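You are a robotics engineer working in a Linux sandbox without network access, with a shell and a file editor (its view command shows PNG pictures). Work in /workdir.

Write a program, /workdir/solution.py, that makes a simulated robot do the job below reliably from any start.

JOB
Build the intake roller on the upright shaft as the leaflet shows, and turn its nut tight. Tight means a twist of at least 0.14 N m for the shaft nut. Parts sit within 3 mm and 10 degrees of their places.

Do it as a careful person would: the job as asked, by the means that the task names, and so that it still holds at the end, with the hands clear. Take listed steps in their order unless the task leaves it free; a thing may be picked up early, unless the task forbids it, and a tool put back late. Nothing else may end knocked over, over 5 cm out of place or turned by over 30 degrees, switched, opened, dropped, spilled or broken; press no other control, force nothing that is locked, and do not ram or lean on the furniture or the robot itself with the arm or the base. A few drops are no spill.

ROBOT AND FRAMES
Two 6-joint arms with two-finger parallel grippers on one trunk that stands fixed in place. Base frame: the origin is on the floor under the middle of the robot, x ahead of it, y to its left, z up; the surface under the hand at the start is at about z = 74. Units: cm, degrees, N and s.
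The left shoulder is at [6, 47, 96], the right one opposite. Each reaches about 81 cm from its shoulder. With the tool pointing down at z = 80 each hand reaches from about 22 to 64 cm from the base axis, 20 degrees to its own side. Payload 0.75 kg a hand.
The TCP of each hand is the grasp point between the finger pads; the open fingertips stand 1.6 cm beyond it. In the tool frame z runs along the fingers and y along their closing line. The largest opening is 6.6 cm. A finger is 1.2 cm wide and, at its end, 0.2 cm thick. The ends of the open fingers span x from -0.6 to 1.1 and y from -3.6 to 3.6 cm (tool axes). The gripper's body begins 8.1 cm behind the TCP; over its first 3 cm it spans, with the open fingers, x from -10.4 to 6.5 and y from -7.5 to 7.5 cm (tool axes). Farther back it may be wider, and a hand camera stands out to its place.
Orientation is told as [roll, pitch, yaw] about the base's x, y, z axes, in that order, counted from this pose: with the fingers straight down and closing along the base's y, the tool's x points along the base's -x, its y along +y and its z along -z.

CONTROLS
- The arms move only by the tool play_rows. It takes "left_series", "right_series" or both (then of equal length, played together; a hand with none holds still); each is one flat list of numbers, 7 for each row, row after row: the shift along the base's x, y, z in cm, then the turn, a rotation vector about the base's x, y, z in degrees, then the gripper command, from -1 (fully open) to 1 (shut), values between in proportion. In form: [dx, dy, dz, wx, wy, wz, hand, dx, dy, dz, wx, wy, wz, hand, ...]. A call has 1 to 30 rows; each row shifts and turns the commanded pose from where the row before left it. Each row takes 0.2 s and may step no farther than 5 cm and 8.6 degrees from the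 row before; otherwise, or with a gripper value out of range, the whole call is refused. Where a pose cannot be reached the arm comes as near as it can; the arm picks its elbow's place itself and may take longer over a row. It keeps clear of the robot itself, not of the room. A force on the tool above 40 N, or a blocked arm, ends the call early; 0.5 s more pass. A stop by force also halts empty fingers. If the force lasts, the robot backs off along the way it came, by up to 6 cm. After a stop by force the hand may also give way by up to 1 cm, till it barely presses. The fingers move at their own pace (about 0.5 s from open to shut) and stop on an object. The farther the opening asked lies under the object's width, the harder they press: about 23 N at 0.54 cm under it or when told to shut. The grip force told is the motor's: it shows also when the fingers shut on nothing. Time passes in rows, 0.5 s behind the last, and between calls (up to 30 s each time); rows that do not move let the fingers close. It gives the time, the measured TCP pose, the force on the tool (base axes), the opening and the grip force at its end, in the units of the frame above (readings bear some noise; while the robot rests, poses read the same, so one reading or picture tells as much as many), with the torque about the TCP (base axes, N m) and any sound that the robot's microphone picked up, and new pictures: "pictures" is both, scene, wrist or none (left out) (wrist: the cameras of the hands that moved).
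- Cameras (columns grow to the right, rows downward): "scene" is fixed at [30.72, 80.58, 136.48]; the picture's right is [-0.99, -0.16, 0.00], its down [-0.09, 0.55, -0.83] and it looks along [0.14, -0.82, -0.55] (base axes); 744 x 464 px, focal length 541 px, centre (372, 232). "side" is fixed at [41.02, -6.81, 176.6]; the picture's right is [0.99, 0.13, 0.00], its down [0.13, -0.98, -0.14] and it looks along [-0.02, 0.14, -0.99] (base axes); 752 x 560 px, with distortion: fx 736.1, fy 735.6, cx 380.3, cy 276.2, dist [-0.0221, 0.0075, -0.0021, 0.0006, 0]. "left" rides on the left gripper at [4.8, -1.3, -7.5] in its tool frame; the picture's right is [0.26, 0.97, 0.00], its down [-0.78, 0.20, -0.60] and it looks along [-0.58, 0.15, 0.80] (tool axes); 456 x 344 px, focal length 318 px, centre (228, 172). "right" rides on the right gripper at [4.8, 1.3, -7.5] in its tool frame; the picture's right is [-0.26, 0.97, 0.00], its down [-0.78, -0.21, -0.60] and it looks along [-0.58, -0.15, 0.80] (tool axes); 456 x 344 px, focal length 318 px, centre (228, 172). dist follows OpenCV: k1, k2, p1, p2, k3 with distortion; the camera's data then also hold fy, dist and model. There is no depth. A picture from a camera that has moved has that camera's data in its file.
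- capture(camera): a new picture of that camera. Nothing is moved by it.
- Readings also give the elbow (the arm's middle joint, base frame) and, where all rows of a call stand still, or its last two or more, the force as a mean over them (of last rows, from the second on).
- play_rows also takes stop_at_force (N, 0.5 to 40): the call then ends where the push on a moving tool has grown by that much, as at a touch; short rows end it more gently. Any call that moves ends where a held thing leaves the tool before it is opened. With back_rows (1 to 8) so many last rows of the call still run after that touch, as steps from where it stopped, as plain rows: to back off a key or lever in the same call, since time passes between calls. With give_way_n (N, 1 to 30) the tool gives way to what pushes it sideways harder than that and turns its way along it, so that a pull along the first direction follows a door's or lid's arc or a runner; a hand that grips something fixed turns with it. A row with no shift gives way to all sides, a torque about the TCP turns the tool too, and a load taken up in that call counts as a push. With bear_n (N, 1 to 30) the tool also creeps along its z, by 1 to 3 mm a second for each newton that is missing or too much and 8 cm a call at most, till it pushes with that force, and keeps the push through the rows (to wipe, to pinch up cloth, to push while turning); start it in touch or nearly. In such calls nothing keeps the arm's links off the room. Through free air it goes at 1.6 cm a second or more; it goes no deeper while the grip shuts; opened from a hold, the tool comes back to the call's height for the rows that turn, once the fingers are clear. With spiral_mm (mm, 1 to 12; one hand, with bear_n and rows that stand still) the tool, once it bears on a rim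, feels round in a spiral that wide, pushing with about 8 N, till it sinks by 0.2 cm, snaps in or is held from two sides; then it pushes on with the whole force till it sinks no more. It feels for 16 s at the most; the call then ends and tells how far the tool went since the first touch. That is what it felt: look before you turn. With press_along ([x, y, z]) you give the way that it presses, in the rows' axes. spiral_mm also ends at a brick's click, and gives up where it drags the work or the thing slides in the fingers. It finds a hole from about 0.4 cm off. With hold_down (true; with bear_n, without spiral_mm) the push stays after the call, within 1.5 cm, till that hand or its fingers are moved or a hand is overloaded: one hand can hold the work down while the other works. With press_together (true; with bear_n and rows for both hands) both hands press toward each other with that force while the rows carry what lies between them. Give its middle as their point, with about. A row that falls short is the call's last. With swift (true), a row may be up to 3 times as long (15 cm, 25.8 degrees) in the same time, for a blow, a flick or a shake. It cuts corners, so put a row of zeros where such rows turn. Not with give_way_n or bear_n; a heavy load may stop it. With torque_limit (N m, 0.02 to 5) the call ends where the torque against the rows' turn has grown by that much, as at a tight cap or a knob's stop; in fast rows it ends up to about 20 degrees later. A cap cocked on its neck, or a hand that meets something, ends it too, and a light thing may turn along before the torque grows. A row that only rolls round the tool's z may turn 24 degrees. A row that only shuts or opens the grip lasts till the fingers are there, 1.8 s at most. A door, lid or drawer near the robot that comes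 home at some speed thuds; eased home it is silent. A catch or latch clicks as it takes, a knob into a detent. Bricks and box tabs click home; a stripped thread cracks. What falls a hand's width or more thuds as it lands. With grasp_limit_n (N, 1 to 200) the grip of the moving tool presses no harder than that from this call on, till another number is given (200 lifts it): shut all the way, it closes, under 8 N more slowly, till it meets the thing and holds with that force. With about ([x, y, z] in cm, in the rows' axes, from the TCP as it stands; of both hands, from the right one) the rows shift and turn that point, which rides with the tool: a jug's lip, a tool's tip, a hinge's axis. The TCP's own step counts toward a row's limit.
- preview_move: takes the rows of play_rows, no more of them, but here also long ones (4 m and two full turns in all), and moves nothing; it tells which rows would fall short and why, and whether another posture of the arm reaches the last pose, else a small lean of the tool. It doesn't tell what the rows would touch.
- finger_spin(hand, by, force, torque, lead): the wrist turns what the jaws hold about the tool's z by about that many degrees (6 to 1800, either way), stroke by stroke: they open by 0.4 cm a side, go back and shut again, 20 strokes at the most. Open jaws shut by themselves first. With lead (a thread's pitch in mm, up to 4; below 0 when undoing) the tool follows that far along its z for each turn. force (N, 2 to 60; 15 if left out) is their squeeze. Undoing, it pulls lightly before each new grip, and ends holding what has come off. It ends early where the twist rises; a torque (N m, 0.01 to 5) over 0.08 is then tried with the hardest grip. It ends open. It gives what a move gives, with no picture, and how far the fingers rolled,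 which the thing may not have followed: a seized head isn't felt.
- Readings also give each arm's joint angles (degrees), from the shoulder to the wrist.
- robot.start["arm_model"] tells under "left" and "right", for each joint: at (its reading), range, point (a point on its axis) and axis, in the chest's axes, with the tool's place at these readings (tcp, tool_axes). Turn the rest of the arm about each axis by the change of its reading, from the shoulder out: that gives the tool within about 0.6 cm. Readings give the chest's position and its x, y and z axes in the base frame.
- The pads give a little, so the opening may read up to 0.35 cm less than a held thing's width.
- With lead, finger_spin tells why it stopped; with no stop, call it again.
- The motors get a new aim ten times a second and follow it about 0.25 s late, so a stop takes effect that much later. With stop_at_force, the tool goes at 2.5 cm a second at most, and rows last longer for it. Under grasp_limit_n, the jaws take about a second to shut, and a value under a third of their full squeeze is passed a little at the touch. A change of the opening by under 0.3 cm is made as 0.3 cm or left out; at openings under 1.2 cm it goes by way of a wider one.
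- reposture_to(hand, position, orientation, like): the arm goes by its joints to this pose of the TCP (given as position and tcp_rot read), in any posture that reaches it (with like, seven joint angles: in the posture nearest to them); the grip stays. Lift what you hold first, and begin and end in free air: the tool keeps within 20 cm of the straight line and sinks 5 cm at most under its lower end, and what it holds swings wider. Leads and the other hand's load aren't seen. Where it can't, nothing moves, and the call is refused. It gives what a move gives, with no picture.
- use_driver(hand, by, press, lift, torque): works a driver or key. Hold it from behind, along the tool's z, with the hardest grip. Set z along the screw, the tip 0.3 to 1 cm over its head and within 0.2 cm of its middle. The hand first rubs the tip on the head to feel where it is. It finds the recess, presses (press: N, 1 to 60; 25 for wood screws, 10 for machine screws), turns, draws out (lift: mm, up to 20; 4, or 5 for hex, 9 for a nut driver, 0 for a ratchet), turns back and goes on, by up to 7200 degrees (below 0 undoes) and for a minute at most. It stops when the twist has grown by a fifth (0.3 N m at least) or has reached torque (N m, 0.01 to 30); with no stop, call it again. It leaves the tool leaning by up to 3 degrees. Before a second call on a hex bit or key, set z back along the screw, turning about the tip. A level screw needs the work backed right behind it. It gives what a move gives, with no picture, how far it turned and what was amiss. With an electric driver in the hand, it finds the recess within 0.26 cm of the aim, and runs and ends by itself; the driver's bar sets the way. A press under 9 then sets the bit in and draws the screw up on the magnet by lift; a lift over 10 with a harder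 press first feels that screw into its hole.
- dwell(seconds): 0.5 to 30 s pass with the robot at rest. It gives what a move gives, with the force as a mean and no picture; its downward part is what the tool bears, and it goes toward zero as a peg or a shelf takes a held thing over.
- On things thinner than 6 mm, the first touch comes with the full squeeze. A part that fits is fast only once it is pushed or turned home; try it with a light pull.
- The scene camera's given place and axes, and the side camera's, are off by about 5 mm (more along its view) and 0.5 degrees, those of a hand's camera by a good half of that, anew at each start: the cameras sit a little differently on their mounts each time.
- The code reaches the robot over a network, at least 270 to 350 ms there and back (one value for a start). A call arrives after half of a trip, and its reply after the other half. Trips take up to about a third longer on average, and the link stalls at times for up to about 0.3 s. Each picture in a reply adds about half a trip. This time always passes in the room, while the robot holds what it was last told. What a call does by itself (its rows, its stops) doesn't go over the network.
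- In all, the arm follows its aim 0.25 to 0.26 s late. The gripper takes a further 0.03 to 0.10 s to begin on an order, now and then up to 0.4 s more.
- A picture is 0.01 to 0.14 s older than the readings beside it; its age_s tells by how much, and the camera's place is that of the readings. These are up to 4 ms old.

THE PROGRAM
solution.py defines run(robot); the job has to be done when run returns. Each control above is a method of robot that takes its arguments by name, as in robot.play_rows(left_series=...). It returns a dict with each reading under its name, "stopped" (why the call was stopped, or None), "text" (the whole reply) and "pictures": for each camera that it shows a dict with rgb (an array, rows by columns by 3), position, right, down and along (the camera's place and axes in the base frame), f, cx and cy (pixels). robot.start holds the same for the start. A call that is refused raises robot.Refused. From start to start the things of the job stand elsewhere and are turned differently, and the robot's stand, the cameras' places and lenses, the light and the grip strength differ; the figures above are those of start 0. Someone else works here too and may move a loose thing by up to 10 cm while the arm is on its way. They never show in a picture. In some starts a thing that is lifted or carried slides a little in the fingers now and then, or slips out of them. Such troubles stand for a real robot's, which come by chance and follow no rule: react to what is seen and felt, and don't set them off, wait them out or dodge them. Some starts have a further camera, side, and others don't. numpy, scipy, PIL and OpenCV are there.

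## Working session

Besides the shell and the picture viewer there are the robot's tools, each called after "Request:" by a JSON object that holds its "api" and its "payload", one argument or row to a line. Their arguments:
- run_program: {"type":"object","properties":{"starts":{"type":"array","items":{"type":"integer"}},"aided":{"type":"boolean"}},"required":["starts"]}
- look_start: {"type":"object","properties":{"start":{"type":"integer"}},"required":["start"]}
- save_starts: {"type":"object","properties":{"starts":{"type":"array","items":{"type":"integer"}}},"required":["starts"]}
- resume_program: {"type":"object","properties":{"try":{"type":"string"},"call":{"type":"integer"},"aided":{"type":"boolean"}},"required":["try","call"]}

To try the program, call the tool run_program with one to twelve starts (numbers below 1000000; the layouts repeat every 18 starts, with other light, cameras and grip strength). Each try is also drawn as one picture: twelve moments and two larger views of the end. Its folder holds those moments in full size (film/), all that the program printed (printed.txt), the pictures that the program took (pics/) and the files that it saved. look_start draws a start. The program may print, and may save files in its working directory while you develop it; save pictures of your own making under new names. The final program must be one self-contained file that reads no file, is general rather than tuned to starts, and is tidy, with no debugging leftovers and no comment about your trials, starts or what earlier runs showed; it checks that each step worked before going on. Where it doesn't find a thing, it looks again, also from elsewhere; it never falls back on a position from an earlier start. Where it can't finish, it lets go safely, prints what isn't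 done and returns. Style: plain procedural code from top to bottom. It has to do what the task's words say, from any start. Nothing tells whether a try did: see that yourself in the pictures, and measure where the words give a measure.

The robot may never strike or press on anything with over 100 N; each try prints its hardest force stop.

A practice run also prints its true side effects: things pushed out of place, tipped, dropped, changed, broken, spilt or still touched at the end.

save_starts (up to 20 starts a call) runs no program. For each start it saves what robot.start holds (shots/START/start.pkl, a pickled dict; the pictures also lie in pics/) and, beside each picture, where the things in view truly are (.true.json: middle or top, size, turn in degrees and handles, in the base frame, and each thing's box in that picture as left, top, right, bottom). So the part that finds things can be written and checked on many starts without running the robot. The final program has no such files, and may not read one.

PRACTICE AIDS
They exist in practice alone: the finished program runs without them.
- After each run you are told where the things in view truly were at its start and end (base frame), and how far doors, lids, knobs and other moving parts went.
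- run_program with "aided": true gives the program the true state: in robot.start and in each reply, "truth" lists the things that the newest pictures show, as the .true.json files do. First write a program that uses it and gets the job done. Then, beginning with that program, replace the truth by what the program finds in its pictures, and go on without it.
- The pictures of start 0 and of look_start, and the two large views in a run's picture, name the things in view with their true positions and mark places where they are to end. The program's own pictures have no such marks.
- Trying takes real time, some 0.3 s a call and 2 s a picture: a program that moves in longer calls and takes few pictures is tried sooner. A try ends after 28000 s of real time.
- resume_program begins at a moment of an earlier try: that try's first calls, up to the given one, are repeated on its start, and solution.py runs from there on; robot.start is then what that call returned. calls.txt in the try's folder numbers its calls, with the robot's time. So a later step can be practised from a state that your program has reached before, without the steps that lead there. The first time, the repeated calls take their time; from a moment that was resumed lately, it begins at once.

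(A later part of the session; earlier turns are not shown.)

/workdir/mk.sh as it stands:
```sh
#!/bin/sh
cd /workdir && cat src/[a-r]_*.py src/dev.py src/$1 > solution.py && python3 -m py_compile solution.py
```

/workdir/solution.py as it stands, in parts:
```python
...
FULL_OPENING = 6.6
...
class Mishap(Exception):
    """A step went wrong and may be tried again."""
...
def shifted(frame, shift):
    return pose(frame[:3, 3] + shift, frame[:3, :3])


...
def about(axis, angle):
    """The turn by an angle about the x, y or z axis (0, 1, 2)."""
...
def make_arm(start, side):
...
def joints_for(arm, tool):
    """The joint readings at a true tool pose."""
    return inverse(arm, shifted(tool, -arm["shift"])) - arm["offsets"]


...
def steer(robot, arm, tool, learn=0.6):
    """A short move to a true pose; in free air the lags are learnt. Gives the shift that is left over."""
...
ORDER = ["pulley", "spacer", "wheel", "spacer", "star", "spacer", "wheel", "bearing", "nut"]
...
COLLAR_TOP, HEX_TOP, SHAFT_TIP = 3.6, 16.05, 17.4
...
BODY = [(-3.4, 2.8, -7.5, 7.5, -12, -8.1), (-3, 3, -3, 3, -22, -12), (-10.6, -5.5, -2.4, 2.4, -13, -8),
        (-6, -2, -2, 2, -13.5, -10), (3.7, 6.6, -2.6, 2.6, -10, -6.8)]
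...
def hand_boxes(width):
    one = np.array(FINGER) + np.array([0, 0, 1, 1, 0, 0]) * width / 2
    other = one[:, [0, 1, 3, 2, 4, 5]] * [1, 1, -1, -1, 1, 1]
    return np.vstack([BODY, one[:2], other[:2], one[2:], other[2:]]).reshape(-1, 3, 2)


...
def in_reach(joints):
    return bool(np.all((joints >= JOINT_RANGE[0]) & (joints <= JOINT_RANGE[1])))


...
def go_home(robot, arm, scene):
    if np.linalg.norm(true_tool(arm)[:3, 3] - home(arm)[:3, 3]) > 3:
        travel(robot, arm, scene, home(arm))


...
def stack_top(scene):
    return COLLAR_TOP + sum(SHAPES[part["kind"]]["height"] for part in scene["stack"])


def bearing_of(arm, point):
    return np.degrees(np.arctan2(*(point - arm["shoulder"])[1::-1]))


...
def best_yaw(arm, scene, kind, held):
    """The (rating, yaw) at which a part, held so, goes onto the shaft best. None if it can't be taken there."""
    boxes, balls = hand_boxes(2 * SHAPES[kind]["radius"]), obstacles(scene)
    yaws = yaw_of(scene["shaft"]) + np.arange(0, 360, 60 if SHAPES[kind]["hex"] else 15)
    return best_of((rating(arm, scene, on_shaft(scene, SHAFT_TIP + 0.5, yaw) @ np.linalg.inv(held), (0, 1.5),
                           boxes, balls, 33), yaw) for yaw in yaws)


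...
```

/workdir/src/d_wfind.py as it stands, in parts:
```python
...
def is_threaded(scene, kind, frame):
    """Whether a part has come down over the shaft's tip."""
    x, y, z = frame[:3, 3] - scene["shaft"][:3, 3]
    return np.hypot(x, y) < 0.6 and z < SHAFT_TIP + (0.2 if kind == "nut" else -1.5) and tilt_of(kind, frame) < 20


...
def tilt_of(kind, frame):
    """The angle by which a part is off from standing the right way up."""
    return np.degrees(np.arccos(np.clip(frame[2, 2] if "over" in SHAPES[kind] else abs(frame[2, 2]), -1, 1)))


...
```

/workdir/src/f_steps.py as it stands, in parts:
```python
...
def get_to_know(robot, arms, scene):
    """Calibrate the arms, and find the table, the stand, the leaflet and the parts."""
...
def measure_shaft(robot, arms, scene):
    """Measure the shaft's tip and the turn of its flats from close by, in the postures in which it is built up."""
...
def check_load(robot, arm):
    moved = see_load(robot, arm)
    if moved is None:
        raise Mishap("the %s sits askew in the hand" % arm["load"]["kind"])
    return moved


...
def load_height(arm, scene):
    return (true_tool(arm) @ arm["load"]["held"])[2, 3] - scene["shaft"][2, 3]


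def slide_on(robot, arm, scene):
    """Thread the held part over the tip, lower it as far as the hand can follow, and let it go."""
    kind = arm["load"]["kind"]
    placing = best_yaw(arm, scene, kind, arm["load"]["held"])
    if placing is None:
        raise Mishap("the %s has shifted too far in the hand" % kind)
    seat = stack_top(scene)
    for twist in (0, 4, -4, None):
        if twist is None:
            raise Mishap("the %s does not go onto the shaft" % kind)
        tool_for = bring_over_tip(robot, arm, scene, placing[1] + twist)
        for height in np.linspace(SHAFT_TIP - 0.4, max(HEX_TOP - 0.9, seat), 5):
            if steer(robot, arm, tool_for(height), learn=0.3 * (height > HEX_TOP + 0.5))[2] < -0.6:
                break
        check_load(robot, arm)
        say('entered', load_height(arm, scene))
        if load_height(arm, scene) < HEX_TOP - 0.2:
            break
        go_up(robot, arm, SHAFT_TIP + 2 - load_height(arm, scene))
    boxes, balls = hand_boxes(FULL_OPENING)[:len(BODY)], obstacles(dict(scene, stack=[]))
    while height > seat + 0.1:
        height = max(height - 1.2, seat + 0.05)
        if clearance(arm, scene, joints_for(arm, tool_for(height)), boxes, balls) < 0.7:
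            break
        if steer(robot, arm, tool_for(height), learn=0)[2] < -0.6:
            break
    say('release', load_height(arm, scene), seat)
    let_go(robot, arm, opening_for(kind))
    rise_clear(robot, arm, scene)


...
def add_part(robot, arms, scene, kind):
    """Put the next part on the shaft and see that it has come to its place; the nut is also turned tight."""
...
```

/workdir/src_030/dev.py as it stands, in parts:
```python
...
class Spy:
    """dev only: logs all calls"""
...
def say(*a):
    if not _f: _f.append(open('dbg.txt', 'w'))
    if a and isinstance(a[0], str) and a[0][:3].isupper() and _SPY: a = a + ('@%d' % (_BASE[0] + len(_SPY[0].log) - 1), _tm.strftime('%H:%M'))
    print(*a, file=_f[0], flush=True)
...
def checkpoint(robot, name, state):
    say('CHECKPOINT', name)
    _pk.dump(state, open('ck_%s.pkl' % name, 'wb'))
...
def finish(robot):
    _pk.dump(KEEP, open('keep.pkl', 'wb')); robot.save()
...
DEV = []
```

```bash
cd /workdir && python3 - <<'EOF'
def sub(f, pairs):
    s=open(f).read()
    for a,b in pairs:
        assert s.count(a)==1,(f,a,s.count(a))
        s=s.replace(a,b)
    open(f,'w').write(s)
s=open('src/f_steps.py').read()
a=s.index('def slide_on('); b=s.index('    boxes, balls = hand_boxes(FULL_OPENING)[:len(BODY)]')
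new='''def slide_on(robot, arm, scene):
    """Thread the held part over the tip, lower it as far as the hand can follow, and let it go.
    One that sticks is set straight and eased only a little, for it may draw the shaft out of its stand."""
    kind = arm["load"]["kind"]
    placing = best_yaw(arm, scene, kind, arm["load"]["held"])
    if placing is None:
        raise Mishap("the %s has shifted too far in the hand" % kind)
    seat, yaw, top = stack_top(scene), placing[1], SHAFT_TIP + 0.1
    tool_for = bring_over_tip(robot, arm, scene, yaw)
    for twist in (0, 4, -4, 0, None):
        for height in np.linspace(top, max(HEX_TOP - 0.9, seat), 6)[1:]:
            if steer(robot, arm, tool_for(height, yaw), learn=0.3 * (height > HEX_TOP + 0.5))[2] < -0.6:
                break
        check_load(robot, arm)
        say('entered', load_height(arm, scene))
        dev_shaft(robot)
        if load_height(arm, scene) < HEX_TOP - 0.2:
            break
        top, yaw = load_height(arm, scene) + 0.7, placing[1] + (twist or 0)
        if twist is None or not in_reach(joints_for(arm, tool_for(top, yaw))):
            raise Mishap("the %s does not go onto the shaft" % kind)
        steer(robot, arm, tool_for(top, yaw), learn=0)
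        check_load(robot, arm)
        dev_shaft(robot)
        steer(robot, arm, tool_for(top, yaw), learn=0)
'''
s=s[:a]+new+s[b:]
s=s.replace("        dev_shaft(robot)\n","        dev_shaft(robot)  #DEV\n")
open('src/f_steps.py','w').write(s)
sub('src/d_wfind.py',[('(0.2 if kind == "nut" else -1.5) and tilt_of(kind, frame) < 20','(0.2 if kind == "nut" else -0.5) and tilt_of(kind, frame) < 30')])
open('src/dev.py','a').write('''
def dev_shaft(robot):
    pass
''')
open('src/t_jam.py','w').write('''
_S = {}
_bring = bring_over_tip
def bring_over_tip(robot, arm, scene, yaw):
    tool_for = _bring(robot, arm, scene, yaw); rng = _S['rng']; kind = arm['load']['kind']
    if _S.pop('fresh', False):
        far, way = rng.uniform(0.12, 0.33), rng.choice([rng.uniform(0, 360), bearing_of(arm, scene['shaft'][:3, 3]) + rng.choice([0, 180])])
        off, spin = far * about(2, way)[:, 0], rng.choice([0, 0, 8, -8, 15])
        _S['bad'] = True
        say('JAM', kind, off, spin)
        def bad(height, turned=yaw):
            return shifted(tool_for(height, turned + spin), off) if _S['bad'] else tool_for(height, turned)
        return bad
    return tool_for
def dev_shaft(robot):
    _S['bad'] = False
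    t = robot.capture(camera='scene').get('truth', [])
    at = _S['scene']['shaft'][:3, 3]
    say('   shaft', [(x['name'].split()[-1], (np.array(x['centre']) - at).round(1).tolist(), x['tilt']) for x in t if np.hypot(*(np.array(x['centre']) - at)[:2]) < 3 and (x['name'] in ('roller shaft', 'belt pulley') or x['centre'][2] > 89.3)])
def print(*a, **k):
    import builtins
    if k or not a[0].startswith("Trying"): builtins.print(*a, **k)
def run(robot):
    robot = Spy(robot)
    arms = [make_arm(robot.start, side) for side in ("left", "right")]
    scene = {"loose": [], "stack": [], "strangers": {}, "whim": 0.0}
    _S.update(arms=arms, scene=scene, rng=np.random.default_rng(int(abs(robot.start['left_position'][0]) * 1000) + 1))
    try:
        get_to_know(robot, arms, scene)
        measure_shaft(robot, arms, scene)
        for k, kind in enumerate(ORDER[:8]):
            checkpoint(robot, str(k), (arms, scene))
            _S['fresh'] = True
            add_part(robot, arms, scene, kind)
        for arm in arms:
            go_home(robot, arm, scene)
    except (Trouble, Mishap) as trouble:
        print("Not done:", trouble)
    finally:
        finish(robot)
''')
EOF
./mk.sh t_jam.py
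```

```text
(no output)
```

Request:
{"api": "run_program", "payload": {
  "starts": [213,0,1,3,5,8,9,16],
  "aided": true
}}

```text
start 213: the program ran to its end; ended at 1153 s after 590 calls; force stops 0; side effects: none; picture: runs/034_start213/film.png
truly, at the start (base frame, cm): belt pulley middle [36.8, 16.0, 74.8], turned 173.0 degrees; black spacer middle [35.7, 26.0, 74.8], turned -133.0 degrees; green intake wheel middle [41.3, 31.7, 75.0], turned 89.0 degrees; black spacer middle [47.2, 11.1, 74.8], turned 12.0 degrees; orange star wheel middle [33.8, 3.6, 74.7], turned 175.0 degrees; black spacer middle [28.3, -5.4, 74.8], turned -6.0 degrees; green intake wheel middle [45.1, -8.1, 75.0], turned 171.0 degrees; roller bearing middle [61.0, 6.1, 74.4], turned 126.0 degrees; shaft nut middle [46.7, 16.2, 74.7], turned 85.0 degrees; roller shaft middle [46.0, 3.0, 83.0], turned -90.0 degrees; output carrier middle [39.5, 41.0, 75.8], turned -50.0 degrees; cover nut middle [32.0, 45.0, 74.8], turned -90.0 degrees; output bearing middle [40.0, 49.5, 74.5], turned -90.0 degrees; gearbox cover middle [51.0, 44.5, 74.4], turned -95.0 degrees; cover nut middle [32.5, 52.0, 74.8], turned -90.0 degrees; worn wheel middle [43.0, -37.0, 75.7], turned -90.0 degrees
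truly, at the end (base frame, cm): belt pulley middle [46.0, 3.0, 78.4], turned 90.0 degrees; black spacer middle [46.0, 3.0, 83.7], turned 136.0 degrees; green intake wheel middle [46.0, 3.0, 81.9], turned 151.0 degrees; black spacer middle [46.0, 3.0, 86.7], turned 52.0 degrees; orange star wheel middle [46.0, 3.0, 85.2], turned -150.0 degrees; black spacer middle [46.0, 3.0, 80.1], turned 10.0 degrees; green intake wheel middle [46.0, 3.0, 88.5], turned 151.0 degrees; roller bearing middle [37.9, 14.2, 74.4], turned 69.0 degrees; shaft nut middle [46.7, 16.2, 74.7], turned 85.0 degrees; roller shaft middle [46.0, 3.0, 83.0], turned -90.0 degrees; output carrier middle [39.5, 41.0, 75.8], turned -50.0 degrees; cover nut middle [32.0, 45.0, 74.8], turned -90.0 degrees; gearbox cover middle [51.0, 44.5, 74.4], turned -95.0 degrees; axle nut middle [47.0, -52.0, 82.4], turned -90.0 degrees; output bearing middle [40.0, 49.5, 74.5], turned -90.0 degrees; worn wheel middle [43.0, -37.0, 75.7], turned -90.0 degrees
Not done: the bearing cannot be set up within reach

start 0: the program ran to its end; ended at 662 s after 415 calls; force stops 0; side effects: none; picture: runs/034_start0/film.png
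truly, at the start (base frame, cm): belt pulley middle [39.5, 0.5, 74.8], turned -178.0 degrees; black spacer middle [29.9, 10.8, 74.8], turned 72.0 degrees; green intake wheel middle [47.5, 20.9, 75.0], turned 156.0 degrees; black spacer middle [56.9, 36.2, 74.8], turned -22.0 degrees; orange star wheel middle [48.3, -15.5, 74.7], turned -85.0 degrees; black spacer middle [56.2, 31.5, 74.8], turned 69.0 degrees; green intake wheel middle [58.0, 6.0, 75.0], turned 90.0 degrees; roller bearing middle [49.8, -5.3, 74.4], turned -108.0 degrees; shaft nut middle [26.1, 6.1, 74.7], turned 123.0 degrees; roller shaft middle [46.0, 8.0, 83.0], turned -90.0 degrees; worn wheel middle [43.0, -32.0, 75.7], turned -90.0 degrees; output carrier middle [39.5, 46.0, 75.8], turned -50.0 degrees; cover nut middle [32.0, 50.0, 74.8], turned -90.0 degrees; axle nut middle [47.0, -47.0, 82.4], turned -90.0 degrees
truly, at the end (base frame, cm): belt pulley middle [46.0, 8.0, 78.4], turned 150.0 degrees; black spacer middle [46.0, 7.9, 86.6], turned 115.0 degrees; green intake wheel middle [46.0, 8.0, 81.9], turned 150.0 degrees; black spacer middle [46.0, 8.0, 80.1], turned 13.0 degrees; orange star wheel middle [46.0, 8.0, 85.2], turned -30.0 degrees; black spacer middle [46.0, 8.0, 83.7], turned 39.0 degrees; green intake wheel middle [46.0, 8.0, 88.4], turned 150.0 degrees; roller bearing middle [46.0, 8.0, 89.9], turned -87.0 degrees; shaft nut middle [26.1, 6.1, 74.7], turned 123.0 degrees; axle nut middle [47.0, -47.0, 82.4], turned -90.0 degrees; cover nut middle [32.0, 50.0, 74.8], turned -90.0 degrees; red fork leg middle [47.0, -49.2, 81.2], turned -89.0 degrees; output carrier middle [39.5, 46.0, 75.8], turned -50.0 degrees; worn wheel middle [43.0, -32.0, 75.7], turned -90.0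 degrees; new wheel middle [47.0, -47.0, 78.9], turned -90.0 degrees; gearbox cover middle [51.0, 49.5, 74.4], turned -95.0 degrees

start 1: the program ran to its end; ended at 691 s after 428 calls; force stops 0; side effects: none; picture: runs/034_start1/film.png
truly, at the start (base frame, cm): belt pulley middle [43.8, 8.4, 74.8], turned -105.0 degrees; black spacer middle [44.6, -5.8, 74.8], turned -60.0 degrees; green intake wheel middle [30.9, -13.4, 75.0], turned 8.0 degrees; black spacer middle [19.2, 1.1, 74.8], turned -105.0 degrees; orange star wheel middle [37.4, -22.0, 74.7], turned -103.0 degrees; black spacer middle [27.7, 18.2, 74.8], turned 122.0 degrees; green intake wheel middle [45.6, -12.5, 75.0], turned 16.0 degrees; roller bearing middle [23.9, -20.6, 74.4], turned 27.0 degrees; shaft nut middle [43.7, -0.2, 74.7], turned -163.0 degrees; roller shaft middle [36.0, -2.0, 83.0], turned -90.0 degrees; roller leaflet middle [65.6, 5.6, 87.3], turned -94.0 degrees; output carrier middle [29.5, 36.0, 75.8], turned -50.0 degrees; worn wheel middle [33.0, -42.0, 75.7], turned -90.0 degrees; gearbox cover middle [41.0, 39.5, 74.4], turned -95.0 degrees; cover nut middle [22.0, 40.0, 74.8], turned -90.0 degrees; output bearing middle [30.0, 44.5, 74.5], turned -90.0 degrees
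truly, at the end (base frame, cm): belt pulley middle [36.0, -2.0, 78.4], turned -149.0 degrees; black spacer middle [36.0, -2.0, 80.1], turned -98.0 degrees; green intake wheel middle [36.0, -2.0, 88.4], turned 30.0 degrees; black spacer middle [36.0, -2.0, 83.7], turned 130.0 degrees; orange star wheel middle [36.0, -2.0, 85.2], turned -90.0 degrees; black spacer middle [36.0, -2.0, 86.6], turned 102.0 degrees; green intake wheel middle [36.0, -2.0, 81.9], turned 30.0 degrees; roller bearing middle [36.0, -2.0, 89.9], turned -30.0 degrees; shaft nut middle [43.7, -0.2, 74.7], turned -163.0 degrees; cover nut middle [22.0, 40.0, 74.8], turned -90.0 degrees; output carrier middle [29.5, 36.0, 75.8], turned -50.0 degrees; worn wheel middle [33.0, -42.0, 75.7], turned -90.0 degrees; cover nut middle [22.5, 47.0, 74.8], turned -90.0 degrees; output bearing middle [30.0, 44.5, 74.5], turned -90.0 degrees; axle nut middle [37.0, -57.0, 82.4], turned -90.0 degrees; planet gear middle [23.0, 53.5, 74.5], turned -90.0 degrees

start 3: the program ran to its end; ended at 645 s after 421 calls; force stops 0; side effects: none; picture: runs/034_start3/film.png
truly, at the start (base frame, cm): belt pulley middle [31.8, 1.4, 74.8], turned -68.0 degrees; black spacer middle [30.4, 27.0, 74.8], turned -17.0 degrees; green intake wheel middle [49.2, 1.3, 75.0], turned -33.0 degrees; black spacer middle [57.3, 17.0, 74.8], turned 122.0 degrees; orange star wheel middle [55.7, -7.6, 74.7], turned 89.0 degrees; black spacer middle [38.3, 42.2, 74.8], turned 140.0 degrees; green intake wheel middle [45.3, 28.1, 75.0], turned 14.0 degrees; roller bearing middle [37.8, -8.3, 74.4], turned -152.0 degrees; shaft nut middle [42.6, -13.9, 74.7], turned -143.0 degrees; roller shaft middle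 [46.0, 13.0, 83.0], turned -90.0 degrees; worn wheel middle [43.0, -27.0, 75.7], turned -90.0 degrees; axle nut middle [47.0, -42.0, 82.4], turned -90.0 degrees; new wheel middle [47.0, -42.0, 78.9], turned -90.0 degrees; red fork leg middle [47.0, -44.2, 81.2], turned -89.0 degrees
truly, at the end (base frame, cm): belt pulley middle [46.0, 13.0, 78.4], turned -29.0 degrees; black spacer middle [45.9, 13.0, 83.7], turned -14.0 degrees; green intake wheel middle [46.0, 13.0, 88.4], turned -89.0 degrees; black spacer middle [46.0, 13.0, 86.6], turned 136.0 degrees; orange star wheel middle [46.0, 13.0, 85.2], turned 91.0 degrees; black spacer middle [46.0, 13.0, 80.1], turned 108.0 degrees; green intake wheel middle [46.0, 13.0, 81.9], turned -29.0 degrees; roller bearing middle [46.0, 13.0, 89.9], turned -149.0 degrees; shaft nut middle [42.6, -13.9, 74.7], turned -143.0 degrees; axle nut middle [47.0, -42.0, 82.4], turned -90.0 degrees; red fork leg middle [47.0, -44.2, 81.2], turned -89.0 degrees; new wheel middle [47.0, -42.0, 78.9], turned -90.0 degrees; cover nut middle [32.0, 55.0, 74.8], turned -90.0 degrees; output carrier middle [39.5, 51.0, 75.8], turned -50.0 degrees; worn wheel middle [43.0, -27.0, 75.7], turned -90.0 degrees; cover nut middle [32.5, 62.0, 74.8], turned -90.0 degrees

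start 5: the program ran to its end; ended at 715 s after 443 calls; force stops 0; side effects: none; picture: runs/034_start5/film.png
truly, at the start (base frame, cm): belt pulley middle [34.7, -15.1, 74.8], turned 34.0 degrees; black spacer middle [62.0, 24.0, 74.8], turned 152.0 degrees; green intake wheel middle [37.1, 5.5, 75.0], turned 51.0 degrees; black spacer middle [54.6, 25.9, 74.8], turned 93.0 degrees; orange star wheel middle [45.3, -16.9, 74.7], turned -166.0 degrees; black spacer middle [41.8, 17.3, 74.8], turned -156.0 degrees; green intake wheel middle [42.1, 24.7, 75.0], turned 78.0 degrees; roller bearing middle [45.5, 11.1, 74.4], turned -130.0 degrees; shaft nut middle [59.4, -12.2, 74.7], turned 159.0 degrees; roller shaft middle [51.0, 3.0, 83.0], turned -90.0 degrees
truly, at the end (base frame, cm): belt pulley middle [51.0, 3.0, 78.4], turned 28.0 degrees; black spacer middle [51.0, 3.0, 80.1], turned 90.0 degrees; green intake wheel middle [51.0, 3.0, 81.9], turned 150.0 degrees; black spacer middle [51.0, 3.0, 83.7], turned 15.0 degrees; orange star wheel middle [51.0, 3.0, 85.2], turned -91.0 degrees; black spacer middle [51.0, 3.0, 86.6], turned -99.0 degrees; green intake wheel middle [51.0, 3.0, 88.4], turned 150.0 degrees; roller bearing middle [51.0, 3.0, 89.9], turned -90.0 degrees; shaft nut middle [59.4, -12.2, 74.7], turned 159.0 degrees; cover nut middle [37.0, 45.0, 74.8], turned -90.0 degrees; cover nut middle [37.5, 52.0, 74.8], turned -90.0 degrees; output carrier middle [44.5, 41.0, 75.8], turned -50.0 degrees; worn wheel middle [48.0, -37.0, 75.7], turned -90.0 degrees; output bearing middle [45.0, 49.5, 74.5], turned -90.0 degrees; axle nut middle [52.0, -52.0, 82.4], turned -90.0 degrees; planet gear middle [38.0,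 58.5, 74.5], turned -90.0 degrees

start 8: the program ran to its end; ended at 890 s after 532 calls; force stops 0; side effects: none; picture: runs/034_start8/film.png
truly, at the start (base frame, cm): belt pulley middle [57.8, -18.5, 74.8], turned 160.0 degrees; black spacer middle [43.0, 4.3, 74.8], turned 111.0 degrees; green intake wheel middle [46.3, 14.7, 75.0], turned 18.0 degrees; black spacer middle [32.6, -12.4, 74.8], turned 51.0 degrees; orange star wheel middle [43.7, -13.8, 74.7], turned -60.0 degrees; black spacer middle [40.4, -24.7, 74.8], turned -37.0 degrees; green intake wheel middle [55.9, -10.9, 75.0], turned 97.0 degrees; roller bearing middle [51.4, -21.6, 74.4], turned -101.0 degrees; shaft nut middle [26.6, -15.2, 74.7], turned -140.0 degrees; roller shaft middle [46.0, -7.0, 83.0], turned -90.0 degrees; output carrier middle [39.5, 31.0, 75.8], turned -50.0 degrees; cover nut middle [32.0, 35.0, 74.8], turned -90.0 degrees
truly, at the end (base frame, cm): belt pulley middle [46.0, -7.0, 78.4], turned 151.0 degrees; black spacer middle [46.0, -7.0, 86.6], turned 137.0 degrees; green intake wheel middle [46.0, -7.0, 88.4], turned -30.0 degrees; black spacer middle [46.1, -7.0, 80.1], turned 45.0 degrees; orange star wheel middle [46.0, -7.0, 85.2], turned -90.0 degrees; green intake wheel middle [46.0, -7.0, 81.9], turned 90.0 degrees; roller bearing middle [46.0, -7.0, 89.9], turned -90.0 degrees; shaft nut middle [26.6, -15.2, 74.7], turned -140.0 degrees; cover nut middle [32.0, 35.0, 74.8], turned -90.0 degrees; cover nut middle [32.5, 42.0, 74.8], turned -90.0 degrees; planet gear middle [33.0, 48.5, 74.5], turned -90.0 degrees; output bearing middle [40.0, 39.5, 74.5], turned -90.0 degrees; output carrier middle [39.5, 31.0, 75.8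], turned -50.0 degrees; worn wheel middle [43.0, -47.0, 75.7], turned -90.0 degrees; steering motor middle [47.0, 51.0, 79.6], turned -90.0 degrees; axle nut middle [47.0, -62.0, 82.4], turned -90.0 degrees

start 9: the program ran to its end; ended at 604 s after 403 calls; force stops 0; side effects: none; picture: runs/034_start9/film.png
truly, at the start (base frame, cm): belt pulley middle [27.3, -26.5, 74.8], turned 104.0 degrees; black spacer middle [53.8, -7.1, 74.8], turned -169.0 degrees; green intake wheel middle [51.7, -32.4, 75.0], turned -66.0 degrees; black spacer middle [45.3, -36.6, 74.8], turned -68.0 degrees; orange star wheel middle [59.7, -19.6, 74.7], turned -163.0 degrees; black spacer middle [35.9, -26.0, 74.8], turned 31.0 degrees; green intake wheel middle [53.5, 5.4, 75.0], turned 151.0 degrees; roller bearing middle [44.3, -12.7, 74.4], turned -48.0 degrees; shaft nut middle [33.7, -9.1, 74.7], turned 171.0 degrees; roller shaft middle [46.0, -22.0, 83.0], turned -90.0 degrees; output carrier middle [39.5, 16.0, 75.8], turned -50.0 degrees; cover nut middle [32.0, 20.0, 74.8], turned -90.0 degrees; cover nut middle [32.5, 27.0, 74.8], turned -90.0 degrees; worn wheel middle [43.0, -62.0, 75.7], turned -90.0 degrees; output bearing middle [40.0, 24.5, 74.5], turned -90.0 degrees; gearbox cover middle [51.0, 19.5, 74.4], turned -95.0 degrees
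truly, at the end (base frame, cm): belt pulley middle [46.0, -22.0, 78.4], turned 91.0 degrees; black spacer middle [46.0, -22.0, 86.6], turned 174.0 degrees; green intake wheel middle [46.0, -22.0, 81.9], turned -29.0 degrees; black spacer middle [46.0, -22.0, 80.1], turned -52.0 degrees; orange star wheel middle [46.0, -22.0, 85.2], turned -149.0 degrees; black spacer middle [46.0, -22.0, 83.7], turned 4.0 degrees; green intake wheel middle [46.0, -22.0, 88.4], turned 151.0 degrees; roller bearing middle [46.0, -22.0, 89.9], turned -89.0 degrees; shaft nut middle [33.7, -9.1, 74.7], turned 171.0 degrees; planet gear middle [33.0, 33.5, 74.5], turned -90.0 degrees; cover nut middle [32.5, 27.0, 74.8], turned -90.0 degrees; roller shaft middle [46.0, -22.0, 83.0], turned -89.0 degrees; steering motor middle [47.0, 36.0, 79.6], turned -90.0 degrees; cover nut middle [32.0, 20.0, 74.8], turned -90.0 degrees; output bearing middle [40.0, 24.5, 74.5], turned -90.0 degrees; planet cage middle [39.5, 56.0, 75.2], turned -75.0 degrees

start 16: the program ran to its end; ended at 692 s after 426 calls; force stops 0; side effects: none; picture: runs/034_start16/film.png
truly, at the start (base frame, cm): belt pulley middle [34.7, -9.1, 74.8], turned 83.0 degrees; black spacer middle [45.2, 20.0, 74.8], turned -106.0 degrees; green intake wheel middle [45.7, 9.0, 75.0], turned 177.0 degrees; black spacer middle [47.0, -17.9, 74.8], turned 173.0 degrees; orange star wheel middle [55.1, 5.5, 74.7], turned -96.0 degrees; black spacer middle [52.6, -32.5, 74.8], turned -44.0 degrees; green intake wheel middle [33.5, 9.0, 75.0], turned -48.0 degrees; roller bearing middle [65.3, -19.4, 74.4], turned -105.0 degrees; shaft nut middle [42.4, -2.7, 74.7], turned 26.0 degrees; roller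 shaft middle [51.0, -7.0, 83.0], turned -90.0 degrees; worn wheel middle [48.0, -47.0, 75.7], turned -90.0 degrees; cover nut middle [37.0, 35.0, 74.8], turned -90.0 degrees; output carrier middle [44.5, 31.0, 75.8], turned -50.0 degrees
truly, at the end (base frame, cm): belt pulley middle [51.0, -7.0, 78.4], turned 150.0 degrees; black spacer middle [51.0, -7.0, 86.6], turned 160.0 degrees; green intake wheel middle [51.0, -7.0, 88.4], turned 150.0 degrees; orange star wheel middle [51.0, -7.0, 85.2], turned -90.0 degrees; black spacer middle [50.9, -7.0, 83.7], turned 41.0 degrees; green intake wheel middle [51.0, -7.0, 81.9], turned -90.0 degrees; roller bearing middle [51.0, -7.0, 89.9], turned -91.0 degrees; shaft nut middle [42.4, -2.7, 74.7], turned 26.0 degrees; cover nut middle [37.0, 35.0, 74.8], turned -90.0 degrees; cover nut middle [37.5, 42.0, 74.8], turned -90.0 degrees; planet gear middle [38.0, 48.5, 74.5], turned -90.0 degrees; output bearing middle [45.0, 39.5, 74.5], turned -90.0 degrees; worn wheel middle [48.0, -47.0, 75.7], turned -90.0 degrees; steering motor middle [52.0, 51.0, 79.6], turned -90.0 degrees; axle nut middle [52.0, -62.0, 82.4], turned -90.0 degrees
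```

```bash
cd /workdir; ls; wc -l src/*
```

```text
__pycache__
ba.py
col.pkl
deck.pkl
dv.py
final.py
final_032.py
final_033.py
fitk.py
fitk2.py
fitk2b.py
lib0.py
lint.py
mem.txt
mk.sh
mkfinal.py
mkstate.py
mont.py
onshaft_idx.pkl
ov.py
pics
plot.py
runs
sheet.py
shots
show.py
solution.py
spots.pkl
src
src_030
st12.pkl
start0
t1.py
t10.py
t11.py
t12.py
t13.py
t14.py
t15.py
t16.py
t17.py
t18.py
t19.py
t2.py
t20.py
t21.py
t22.py
t23.py
t24.py
t25.py
t26.py
t27.py
t28.py
t29.py
t3.py
t30.py
t31.py
t32.py
t33.py
t34.py
t35.py
t36.py
t4.py
t5.py
t6.py
t7.py
t8.py
t9.py
v
   126 src/a_kin.py
   112 src/b_move.py
    92 src/c_calib.py
   203 src/d_vision.py
   308 src/d_wfind.py
    91 src/dev.py
   315 src/e_plan.py
   509 src/f_steps.py
    38 src/g_main.py
    32 src/t_drop.py
    62 src/t_e1.py
    13 src/t_e2.py
    22 src/t_e3.py
    19 src/t_e4.py
    25 src/t_e5.py
    24 src/t_e6.py
    35 src/t_e7.py
    28 src/t_e8.py
    26 src/t_e9.py
    40 src/t_jam.py
    17 src/t_main.py
     0 src/t_none.py
    17 src/t_p1.py
    48 src/t_survey.py
    78 src/t_x1.py
    63 src/t_x2.py
  2343 total
```

```bash
cd /workdir; ls runs/034_start213; grep -v '^  steer' runs/034_start213/dbg.txt | tail -120 | cut -c1-220
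```

```text
calls.txt
ck_0.pkl
ck_1.pkl
ck_2.pkl
ck_3.pkl
ck_4.pkl
ck_5.pkl
ck_6.pkl
ck_7.pkl
dbg.txt
film
film.png
keep.pkl
log.pkl
pics
printed.txt
solution.py
survey.pkl
EXAMINE bearing [56.1   2.36 74.57] [-0.04  0.14  0.64] tilt 179 0.79 3 @407 03:51
   keep 82
travel 2 2.4 [ 24.  38. 106.]
PICK bearing left -89 45 tilt 179 @408 03:51
travel 3 2.4 [55.97  6.38 80.68]
see bearing [ 0.01 -0.03 -0.03] 0.89
   keep 83
see bearing [ 0.03 -0.01  0.01] 0.91
   keep 84
load bearing [ 0.02  0.04 -0.  ] [ 0.05  0.04 -0.53] 0.83 held [-0.18 -0.06  1.49] 3.06
   keep 85
travel 3 2.4 [39.07 12.63 81.45]
load bearing [ 0.01  0.   -0.01] [0.01 0.19 0.16] 0.85 held [-0.16 -0.01  1.48] 3.06
   keep 86
SET DOWN bearing [38.19 11.88 74.57] tilt 100 True @421 03:51
travel 2 2.4 [30.84 17.55 90.14]
travel 2 2.4 [32.97  8.   91.49]
travel 2 2.4 [39.69 18.2  91.49]
travel 2 2.4 [35.18 12.31 81.28]
travel 3 2.4 [35.8   9.89 81.61]
travel 3 2.4 [37.9  12.93 81.28]
EXAMINE bearing [36.99 10.68 74.57] [ 0.03 -0.01  0.4 ] tilt 179 0.86 3 @439 03:52
   keep 87
travel 2 2.4 [ 24.  38. 106.]
PICK bearing left 60 -35 tilt 179 @440 03:53
travel 2 2.4 [37.42 11.37 80.54]
see bearing [-0.03 -0.    0.02] 0.95
   keep 88
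see bearing [0.02 0.02 0.02] 0.94
   keep 89
load bearing [-0.61 -0.07  0.53] [ -0.87 -18.23  -4.17] 0.44 held [0.04 0.12 1.37] 3.07
   keep 90
travel 3 2.4 [36.92 11.29 81.13]
load bearing [-0.82 -0.04  0.55] [-1.48 22.99 -4.82] 0.44 held [0.04 0.12 1.37] 3.07
   keep 91
SET DOWN bearing [38.19 11.88 74.57] tilt 100 False @454 03:53
travel 2 2.4 [30.84 17.55 90.14]
travel 2 2.4 [32.97  8.   91.49]
travel 2 2.4 [39.69 18.2  91.49]
travel 3 2.4 [38.26 14.17 81.28]
travel 3 2.4 [36.74 10.38 83.74]
travel 3 2.4 [40.49 14.07 81.61]
EXAMINE bearing [40.19 12.68 74.57] [-0.07 -0.08  0.43] tilt 179 0.83 3 @472 03:54
   keep 92
travel 2 2.4 [ 24.  38. 106.]
PICK bearing left 34 -35 tilt 179 @473 03:54
travel 2 2.4 [40.78 13.06 80.56]
see bearing [-0.02 -0.01  0.03] 0.99
   keep 93
see bearing [ 0.03  0.03 -0.  ] 0.93
   keep 94
load bearing [0.05 0.02 0.02] [ 0.02 -0.24  0.28] 0.23 held [0.14 0.12 1.38] 3.06
   keep 95
travel 4 2.4 [36.98 11.31 81.21]
load bearing [-0.63  0.03  0.88] [ 0.62 21.77 -1.04] 0.43 held [0.14 0.12 1.38] 3.06
   keep 96
SET DOWN bearing [38.19 11.88 74.57] tilt 100 False @486 03:55
travel 2 2.4 [30.84 17.55 90.14]
travel 2 2.4 [32.97  8.   91.49]
travel 2 2.4 [39.69 18.2  91.49]
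travel 2 2.4 [37.87 14.18 81.28]
travel 3 2.4 [38.4  12.37 81.61]
travel 3 2.4 [40.1  14.06 81.61]
EXAMINE bearing [39.79 12.68 74.57] [-0.04 -0.06  0.44] tilt 179 0.84 3 @504 03:56
   keep 97
travel 2 2.4 [ 24.  38. 106.]
PICK bearing left 46 -35 tilt 179 @505 03:56
travel 2 2.4 [40.31 13.21 80.57]
see bearing [ 0.01 -0.01  0.03] 0.93
   keep 98
see bearing [-0.02  0.02 -0.  ] 0.93
   keep 99
load bearing [-0.09  0.05 -0.02] [0.07 0.22 0.63] 0.92 held [-0.03 -0.09  1.27] 3.06
   keep 100
travel 3 2.4 [36.84 13.83 80.93]
load bearing [-0.01  0.    0.01] [ 0.05 -0.02  0.26] 0.87 held [-0.12 -0.04  1.25] 3.06
   keep 101
SET DOWN bearing [38.19 14.28 74.57] tilt 100 True @518 03:57
travel 2 2.4 [30.65 19.68 90.14]
travel 2 2.4 [33.11 10.22 91.49]
travel 2 2.4 [39.47 20.65 91.49]
travel 2 2.4 [38.02 16.11 81.28]
travel 2 2.4 [38.88 13.77 81.61]
travel 4 2.4 [40.25 16.07 81.61]
EXAMINE bearing [39.99 14.68 74.57] [-0.05  0.09  0.46] tilt 179 0.83 3 @537 03:58
   keep 102
travel 2 2.4 [ 24.  38. 106.]
PICK bearing left 29 -35 tilt 179 @538 03:58
travel 2 2.4 [40.65 15.16 80.59]
see bearing [-0.01 -0.01  0.02] 0.94
   keep 103
see bearing [-0.02  0.03  0.02] 0.91
   keep 104
load bearing [-0.01  0.08  0.02] [ 0.11 -0.12  1.14] 0.94 held [-0.   -0.12  1.12] 3.06
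   keep 105
travel 3 2.4 [36.98 13.88 80.91]
load bearing [-0.03  0.01  0.02] [ 0.04 -0.02  0.8 ] 0.87 held [-0.02 -0.04  1.14] 3.06
   keep 106
SET DOWN bearing [38.19 14.28 74.57] tilt 99 True @552 03:59
travel 2 2.4 [30.65 19.68 90.14]
travel 2 2.4 [33.11 10.22 91.49]
travel 2 2.4 [39.47 20.65 91.49]
travel 2 2.4 [37.26 15.17 81.28]
travel 3 2.4 [38.06 12.81 81.61]
travel 3 2.4 [39.49 15.07 81.61]
EXAMINE bearing [39.19 13.68 74.57] [-0.66  0.41  1.5 ] tilt 102 0.73 3 @570 04:00
   keep 107
travel 2 2.4 [ 24.  38. 106.]
PICK bearing left 24 -35 tilt 102 @571 04:00
travel 2 2.4 [38.98 14.29 80.78]
see bearing [ 0.01  0.02 -0.  ] 0.75
   keep 108
see bearing [ 0.01 -0.01  0.01] 0.7
   keep 109
load bearing [ 0.01 -0.02  0.02] [ 0.02 -0.21 -0.23] 0.57 held [ 0.45 -0.02  0.94] 3.07
   keep 110
travel 3 2.4 [37.7  14.13 80.4 ]
load bearing [0.01 0.   0.02] [-0.01 -2.03  0.11] 0.63 held [ 0.46 -0.04  0.95] 3.07
   keep 111
SET DOWN bearing [38.19 14.28 74.57] tilt 19 True @584 04:00
```

```bash
cd /workdir; grep -v '^  steer' runs/034_start213/dbg.txt | grep -n -v -E '^travel|^   keep' | sed -n 1,200p | cut -c1-200 | grep -n -i -E 'bearing|JAM|MISHAP' | head -50; cat runs/034_start213/printed.txt | tail -30
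```

```text
18:18:  blob bearing 0.6 [61.32  6.42 74.65] 0.84
19:19:  blob bearing 0.28 [40.31 41.78 74.56] 0.39
31:51:JAM pulley [ 0.23 -0.04  0.  ] 8 @79 03:36
51:84:JAM spacer [-0.05  0.2   0.  ] 0 @128 03:38
67:113:JAM wheel [-0.14  0.15  0.  ] -8 @171 03:40
87:146:JAM spacer [-0.07  0.15  0.  ] 15 @218 03:42
101:171:JAM star [ 0.14 -0.15  0.  ] 15 @254 03:44
120:203:JAM spacer [-0.11  0.26  0.  ] -8 @298 03:46
141:244:JAM wheel [-0.16  0.17  0.  ] 0 @354 03:48
148:254:PICK bearing left -41 30 tilt 0 @367 03:49
149:256:see bearing [0.   0.03 0.09] 0.89
150:258:see bearing [-0.03  0.    0.04] 0.84
151:260:see bearing [ 0.23 -0.24  0.05] 0.92
152:262:load bearing [ 0.01 -0.07  0.01] [-0.05 -0.56  0.32] 0.89 held [0.07 0.06 2.08] 2.74
154:266:MISHAP stopped in row 5 (left hand): the held thing left the tool @381 03:49
156:269:on shaft? bearing rate 0.00 None
157:272:on shaft? bearing rate 0.00 None
159:285:EXAMINE bearing [56.1   2.36 74.57] [-0.04  0.14  0.64] tilt 179 0.79 3 @407 03:51
160:288:PICK bearing left -89 45 tilt 179 @408 03:51
161:290:see bearing [ 0.01 -0.03 -0.03] 0.89
162:292:see bearing [ 0.03 -0.01  0.01] 0.91
163:294:load bearing [ 0.02  0.04 -0.  ] [ 0.05  0.04 -0.53] 0.83 held [-0.18 -0.06  1.49] 3.06
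164:297:load bearing [ 0.01  0.   -0.01] [0.01 0.19 0.16] 0.85 held [-0.16 -0.01  1.48] 3.06
165:299:SET DOWN bearing [38.19 11.88 74.57] tilt 100 True @421 03:51
166:306:EXAMINE bearing [36.99 10.68 74.57] [ 0.03 -0.01  0.4 ] tilt 179 0.86 3 @439 03:52
167:309:PICK bearing left 60 -35 tilt 179 @440 03:53
168:311:see bearing [-0.03 -0.    0.02] 0.95
169:313:see bearing [0.02 0.02 0.02] 0.94
170:315:load bearing [-0.61 -0.07  0.53] [ -0.87 -18.23  -4.17] 0.44 held [0.04 0.12 1.37] 3.07
171:318:load bearing [-0.82 -0.04  0.55] [-1.48 22.99 -4.82] 0.44 held [0.04 0.12 1.37] 3.07
172:320:SET DOWN bearing [38.19 11.88 74.57] tilt 100 False @454 03:53
173:327:EXAMINE bearing [40.19 12.68 74.57] [-0.07 -0.08  0.43] tilt 179 0.83 3 @472 03:54
174:330:PICK bearing left 34 -35 tilt 179 @473 03:54
175:332:see bearing [-0.02 -0.01  0.03] 0.99
176:334:see bearing [ 0.03  0.03 -0.  ] 0.93
177:336:load bearing [0.05 0.02 0.02] [ 0.02 -0.24  0.28] 0.23 held [0.14 0.12 1.38] 3.06
178:339:load bearing [-0.63  0.03  0.88] [ 0.62 21.77 -1.04] 0.43 held [0.14 0.12 1.38] 3.06
179:341:SET DOWN bearing [38.19 11.88 74.57] tilt 100 False @486 03:55
180:348:EXAMINE bearing [39.79 12.68 74.57] [-0.04 -0.06  0.44] tilt 179 0.84 3 @504 03:56
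181:351:PICK bearing left 46 -35 tilt 179 @505 03:56
182:353:see bearing [ 0.01 -0.01  0.03] 0.93
183:355:see bearing [-0.02  0.02 -0.  ] 0.93
184:357:load bearing [-0.09  0.05 -0.02] [0.07 0.22 0.63] 0.92 held [-0.03 -0.09  1.27] 3.06
185:360:load bearing [-0.01  0.    0.01] [ 0.05 -0.02  0.26] 0.87 held [-0.12 -0.04  1.25] 3.06
186:362:SET DOWN bearing [38.19 14.28 74.57] tilt 100 True @518 03:57
187:369:EXAMINE bearing [39.99 14.68 74.57] [-0.05  0.09  0.46] tilt 179 0.83 3 @537 03:58
188:372:PICK bearing left 29 -35 tilt 179 @538 03:58
189:374:see bearing [-0.01 -0.01  0.02] 0.94
190:376:see bearing [-0.02  0.03  0.02] 0.91
191:378:load bearing [-0.01  0.08  0.02] [ 0.11 -0.12  1.14] 0.94 held [-0.   -0.12  1.12] 3.06
Not done: the bearing cannot be set up within reach
```

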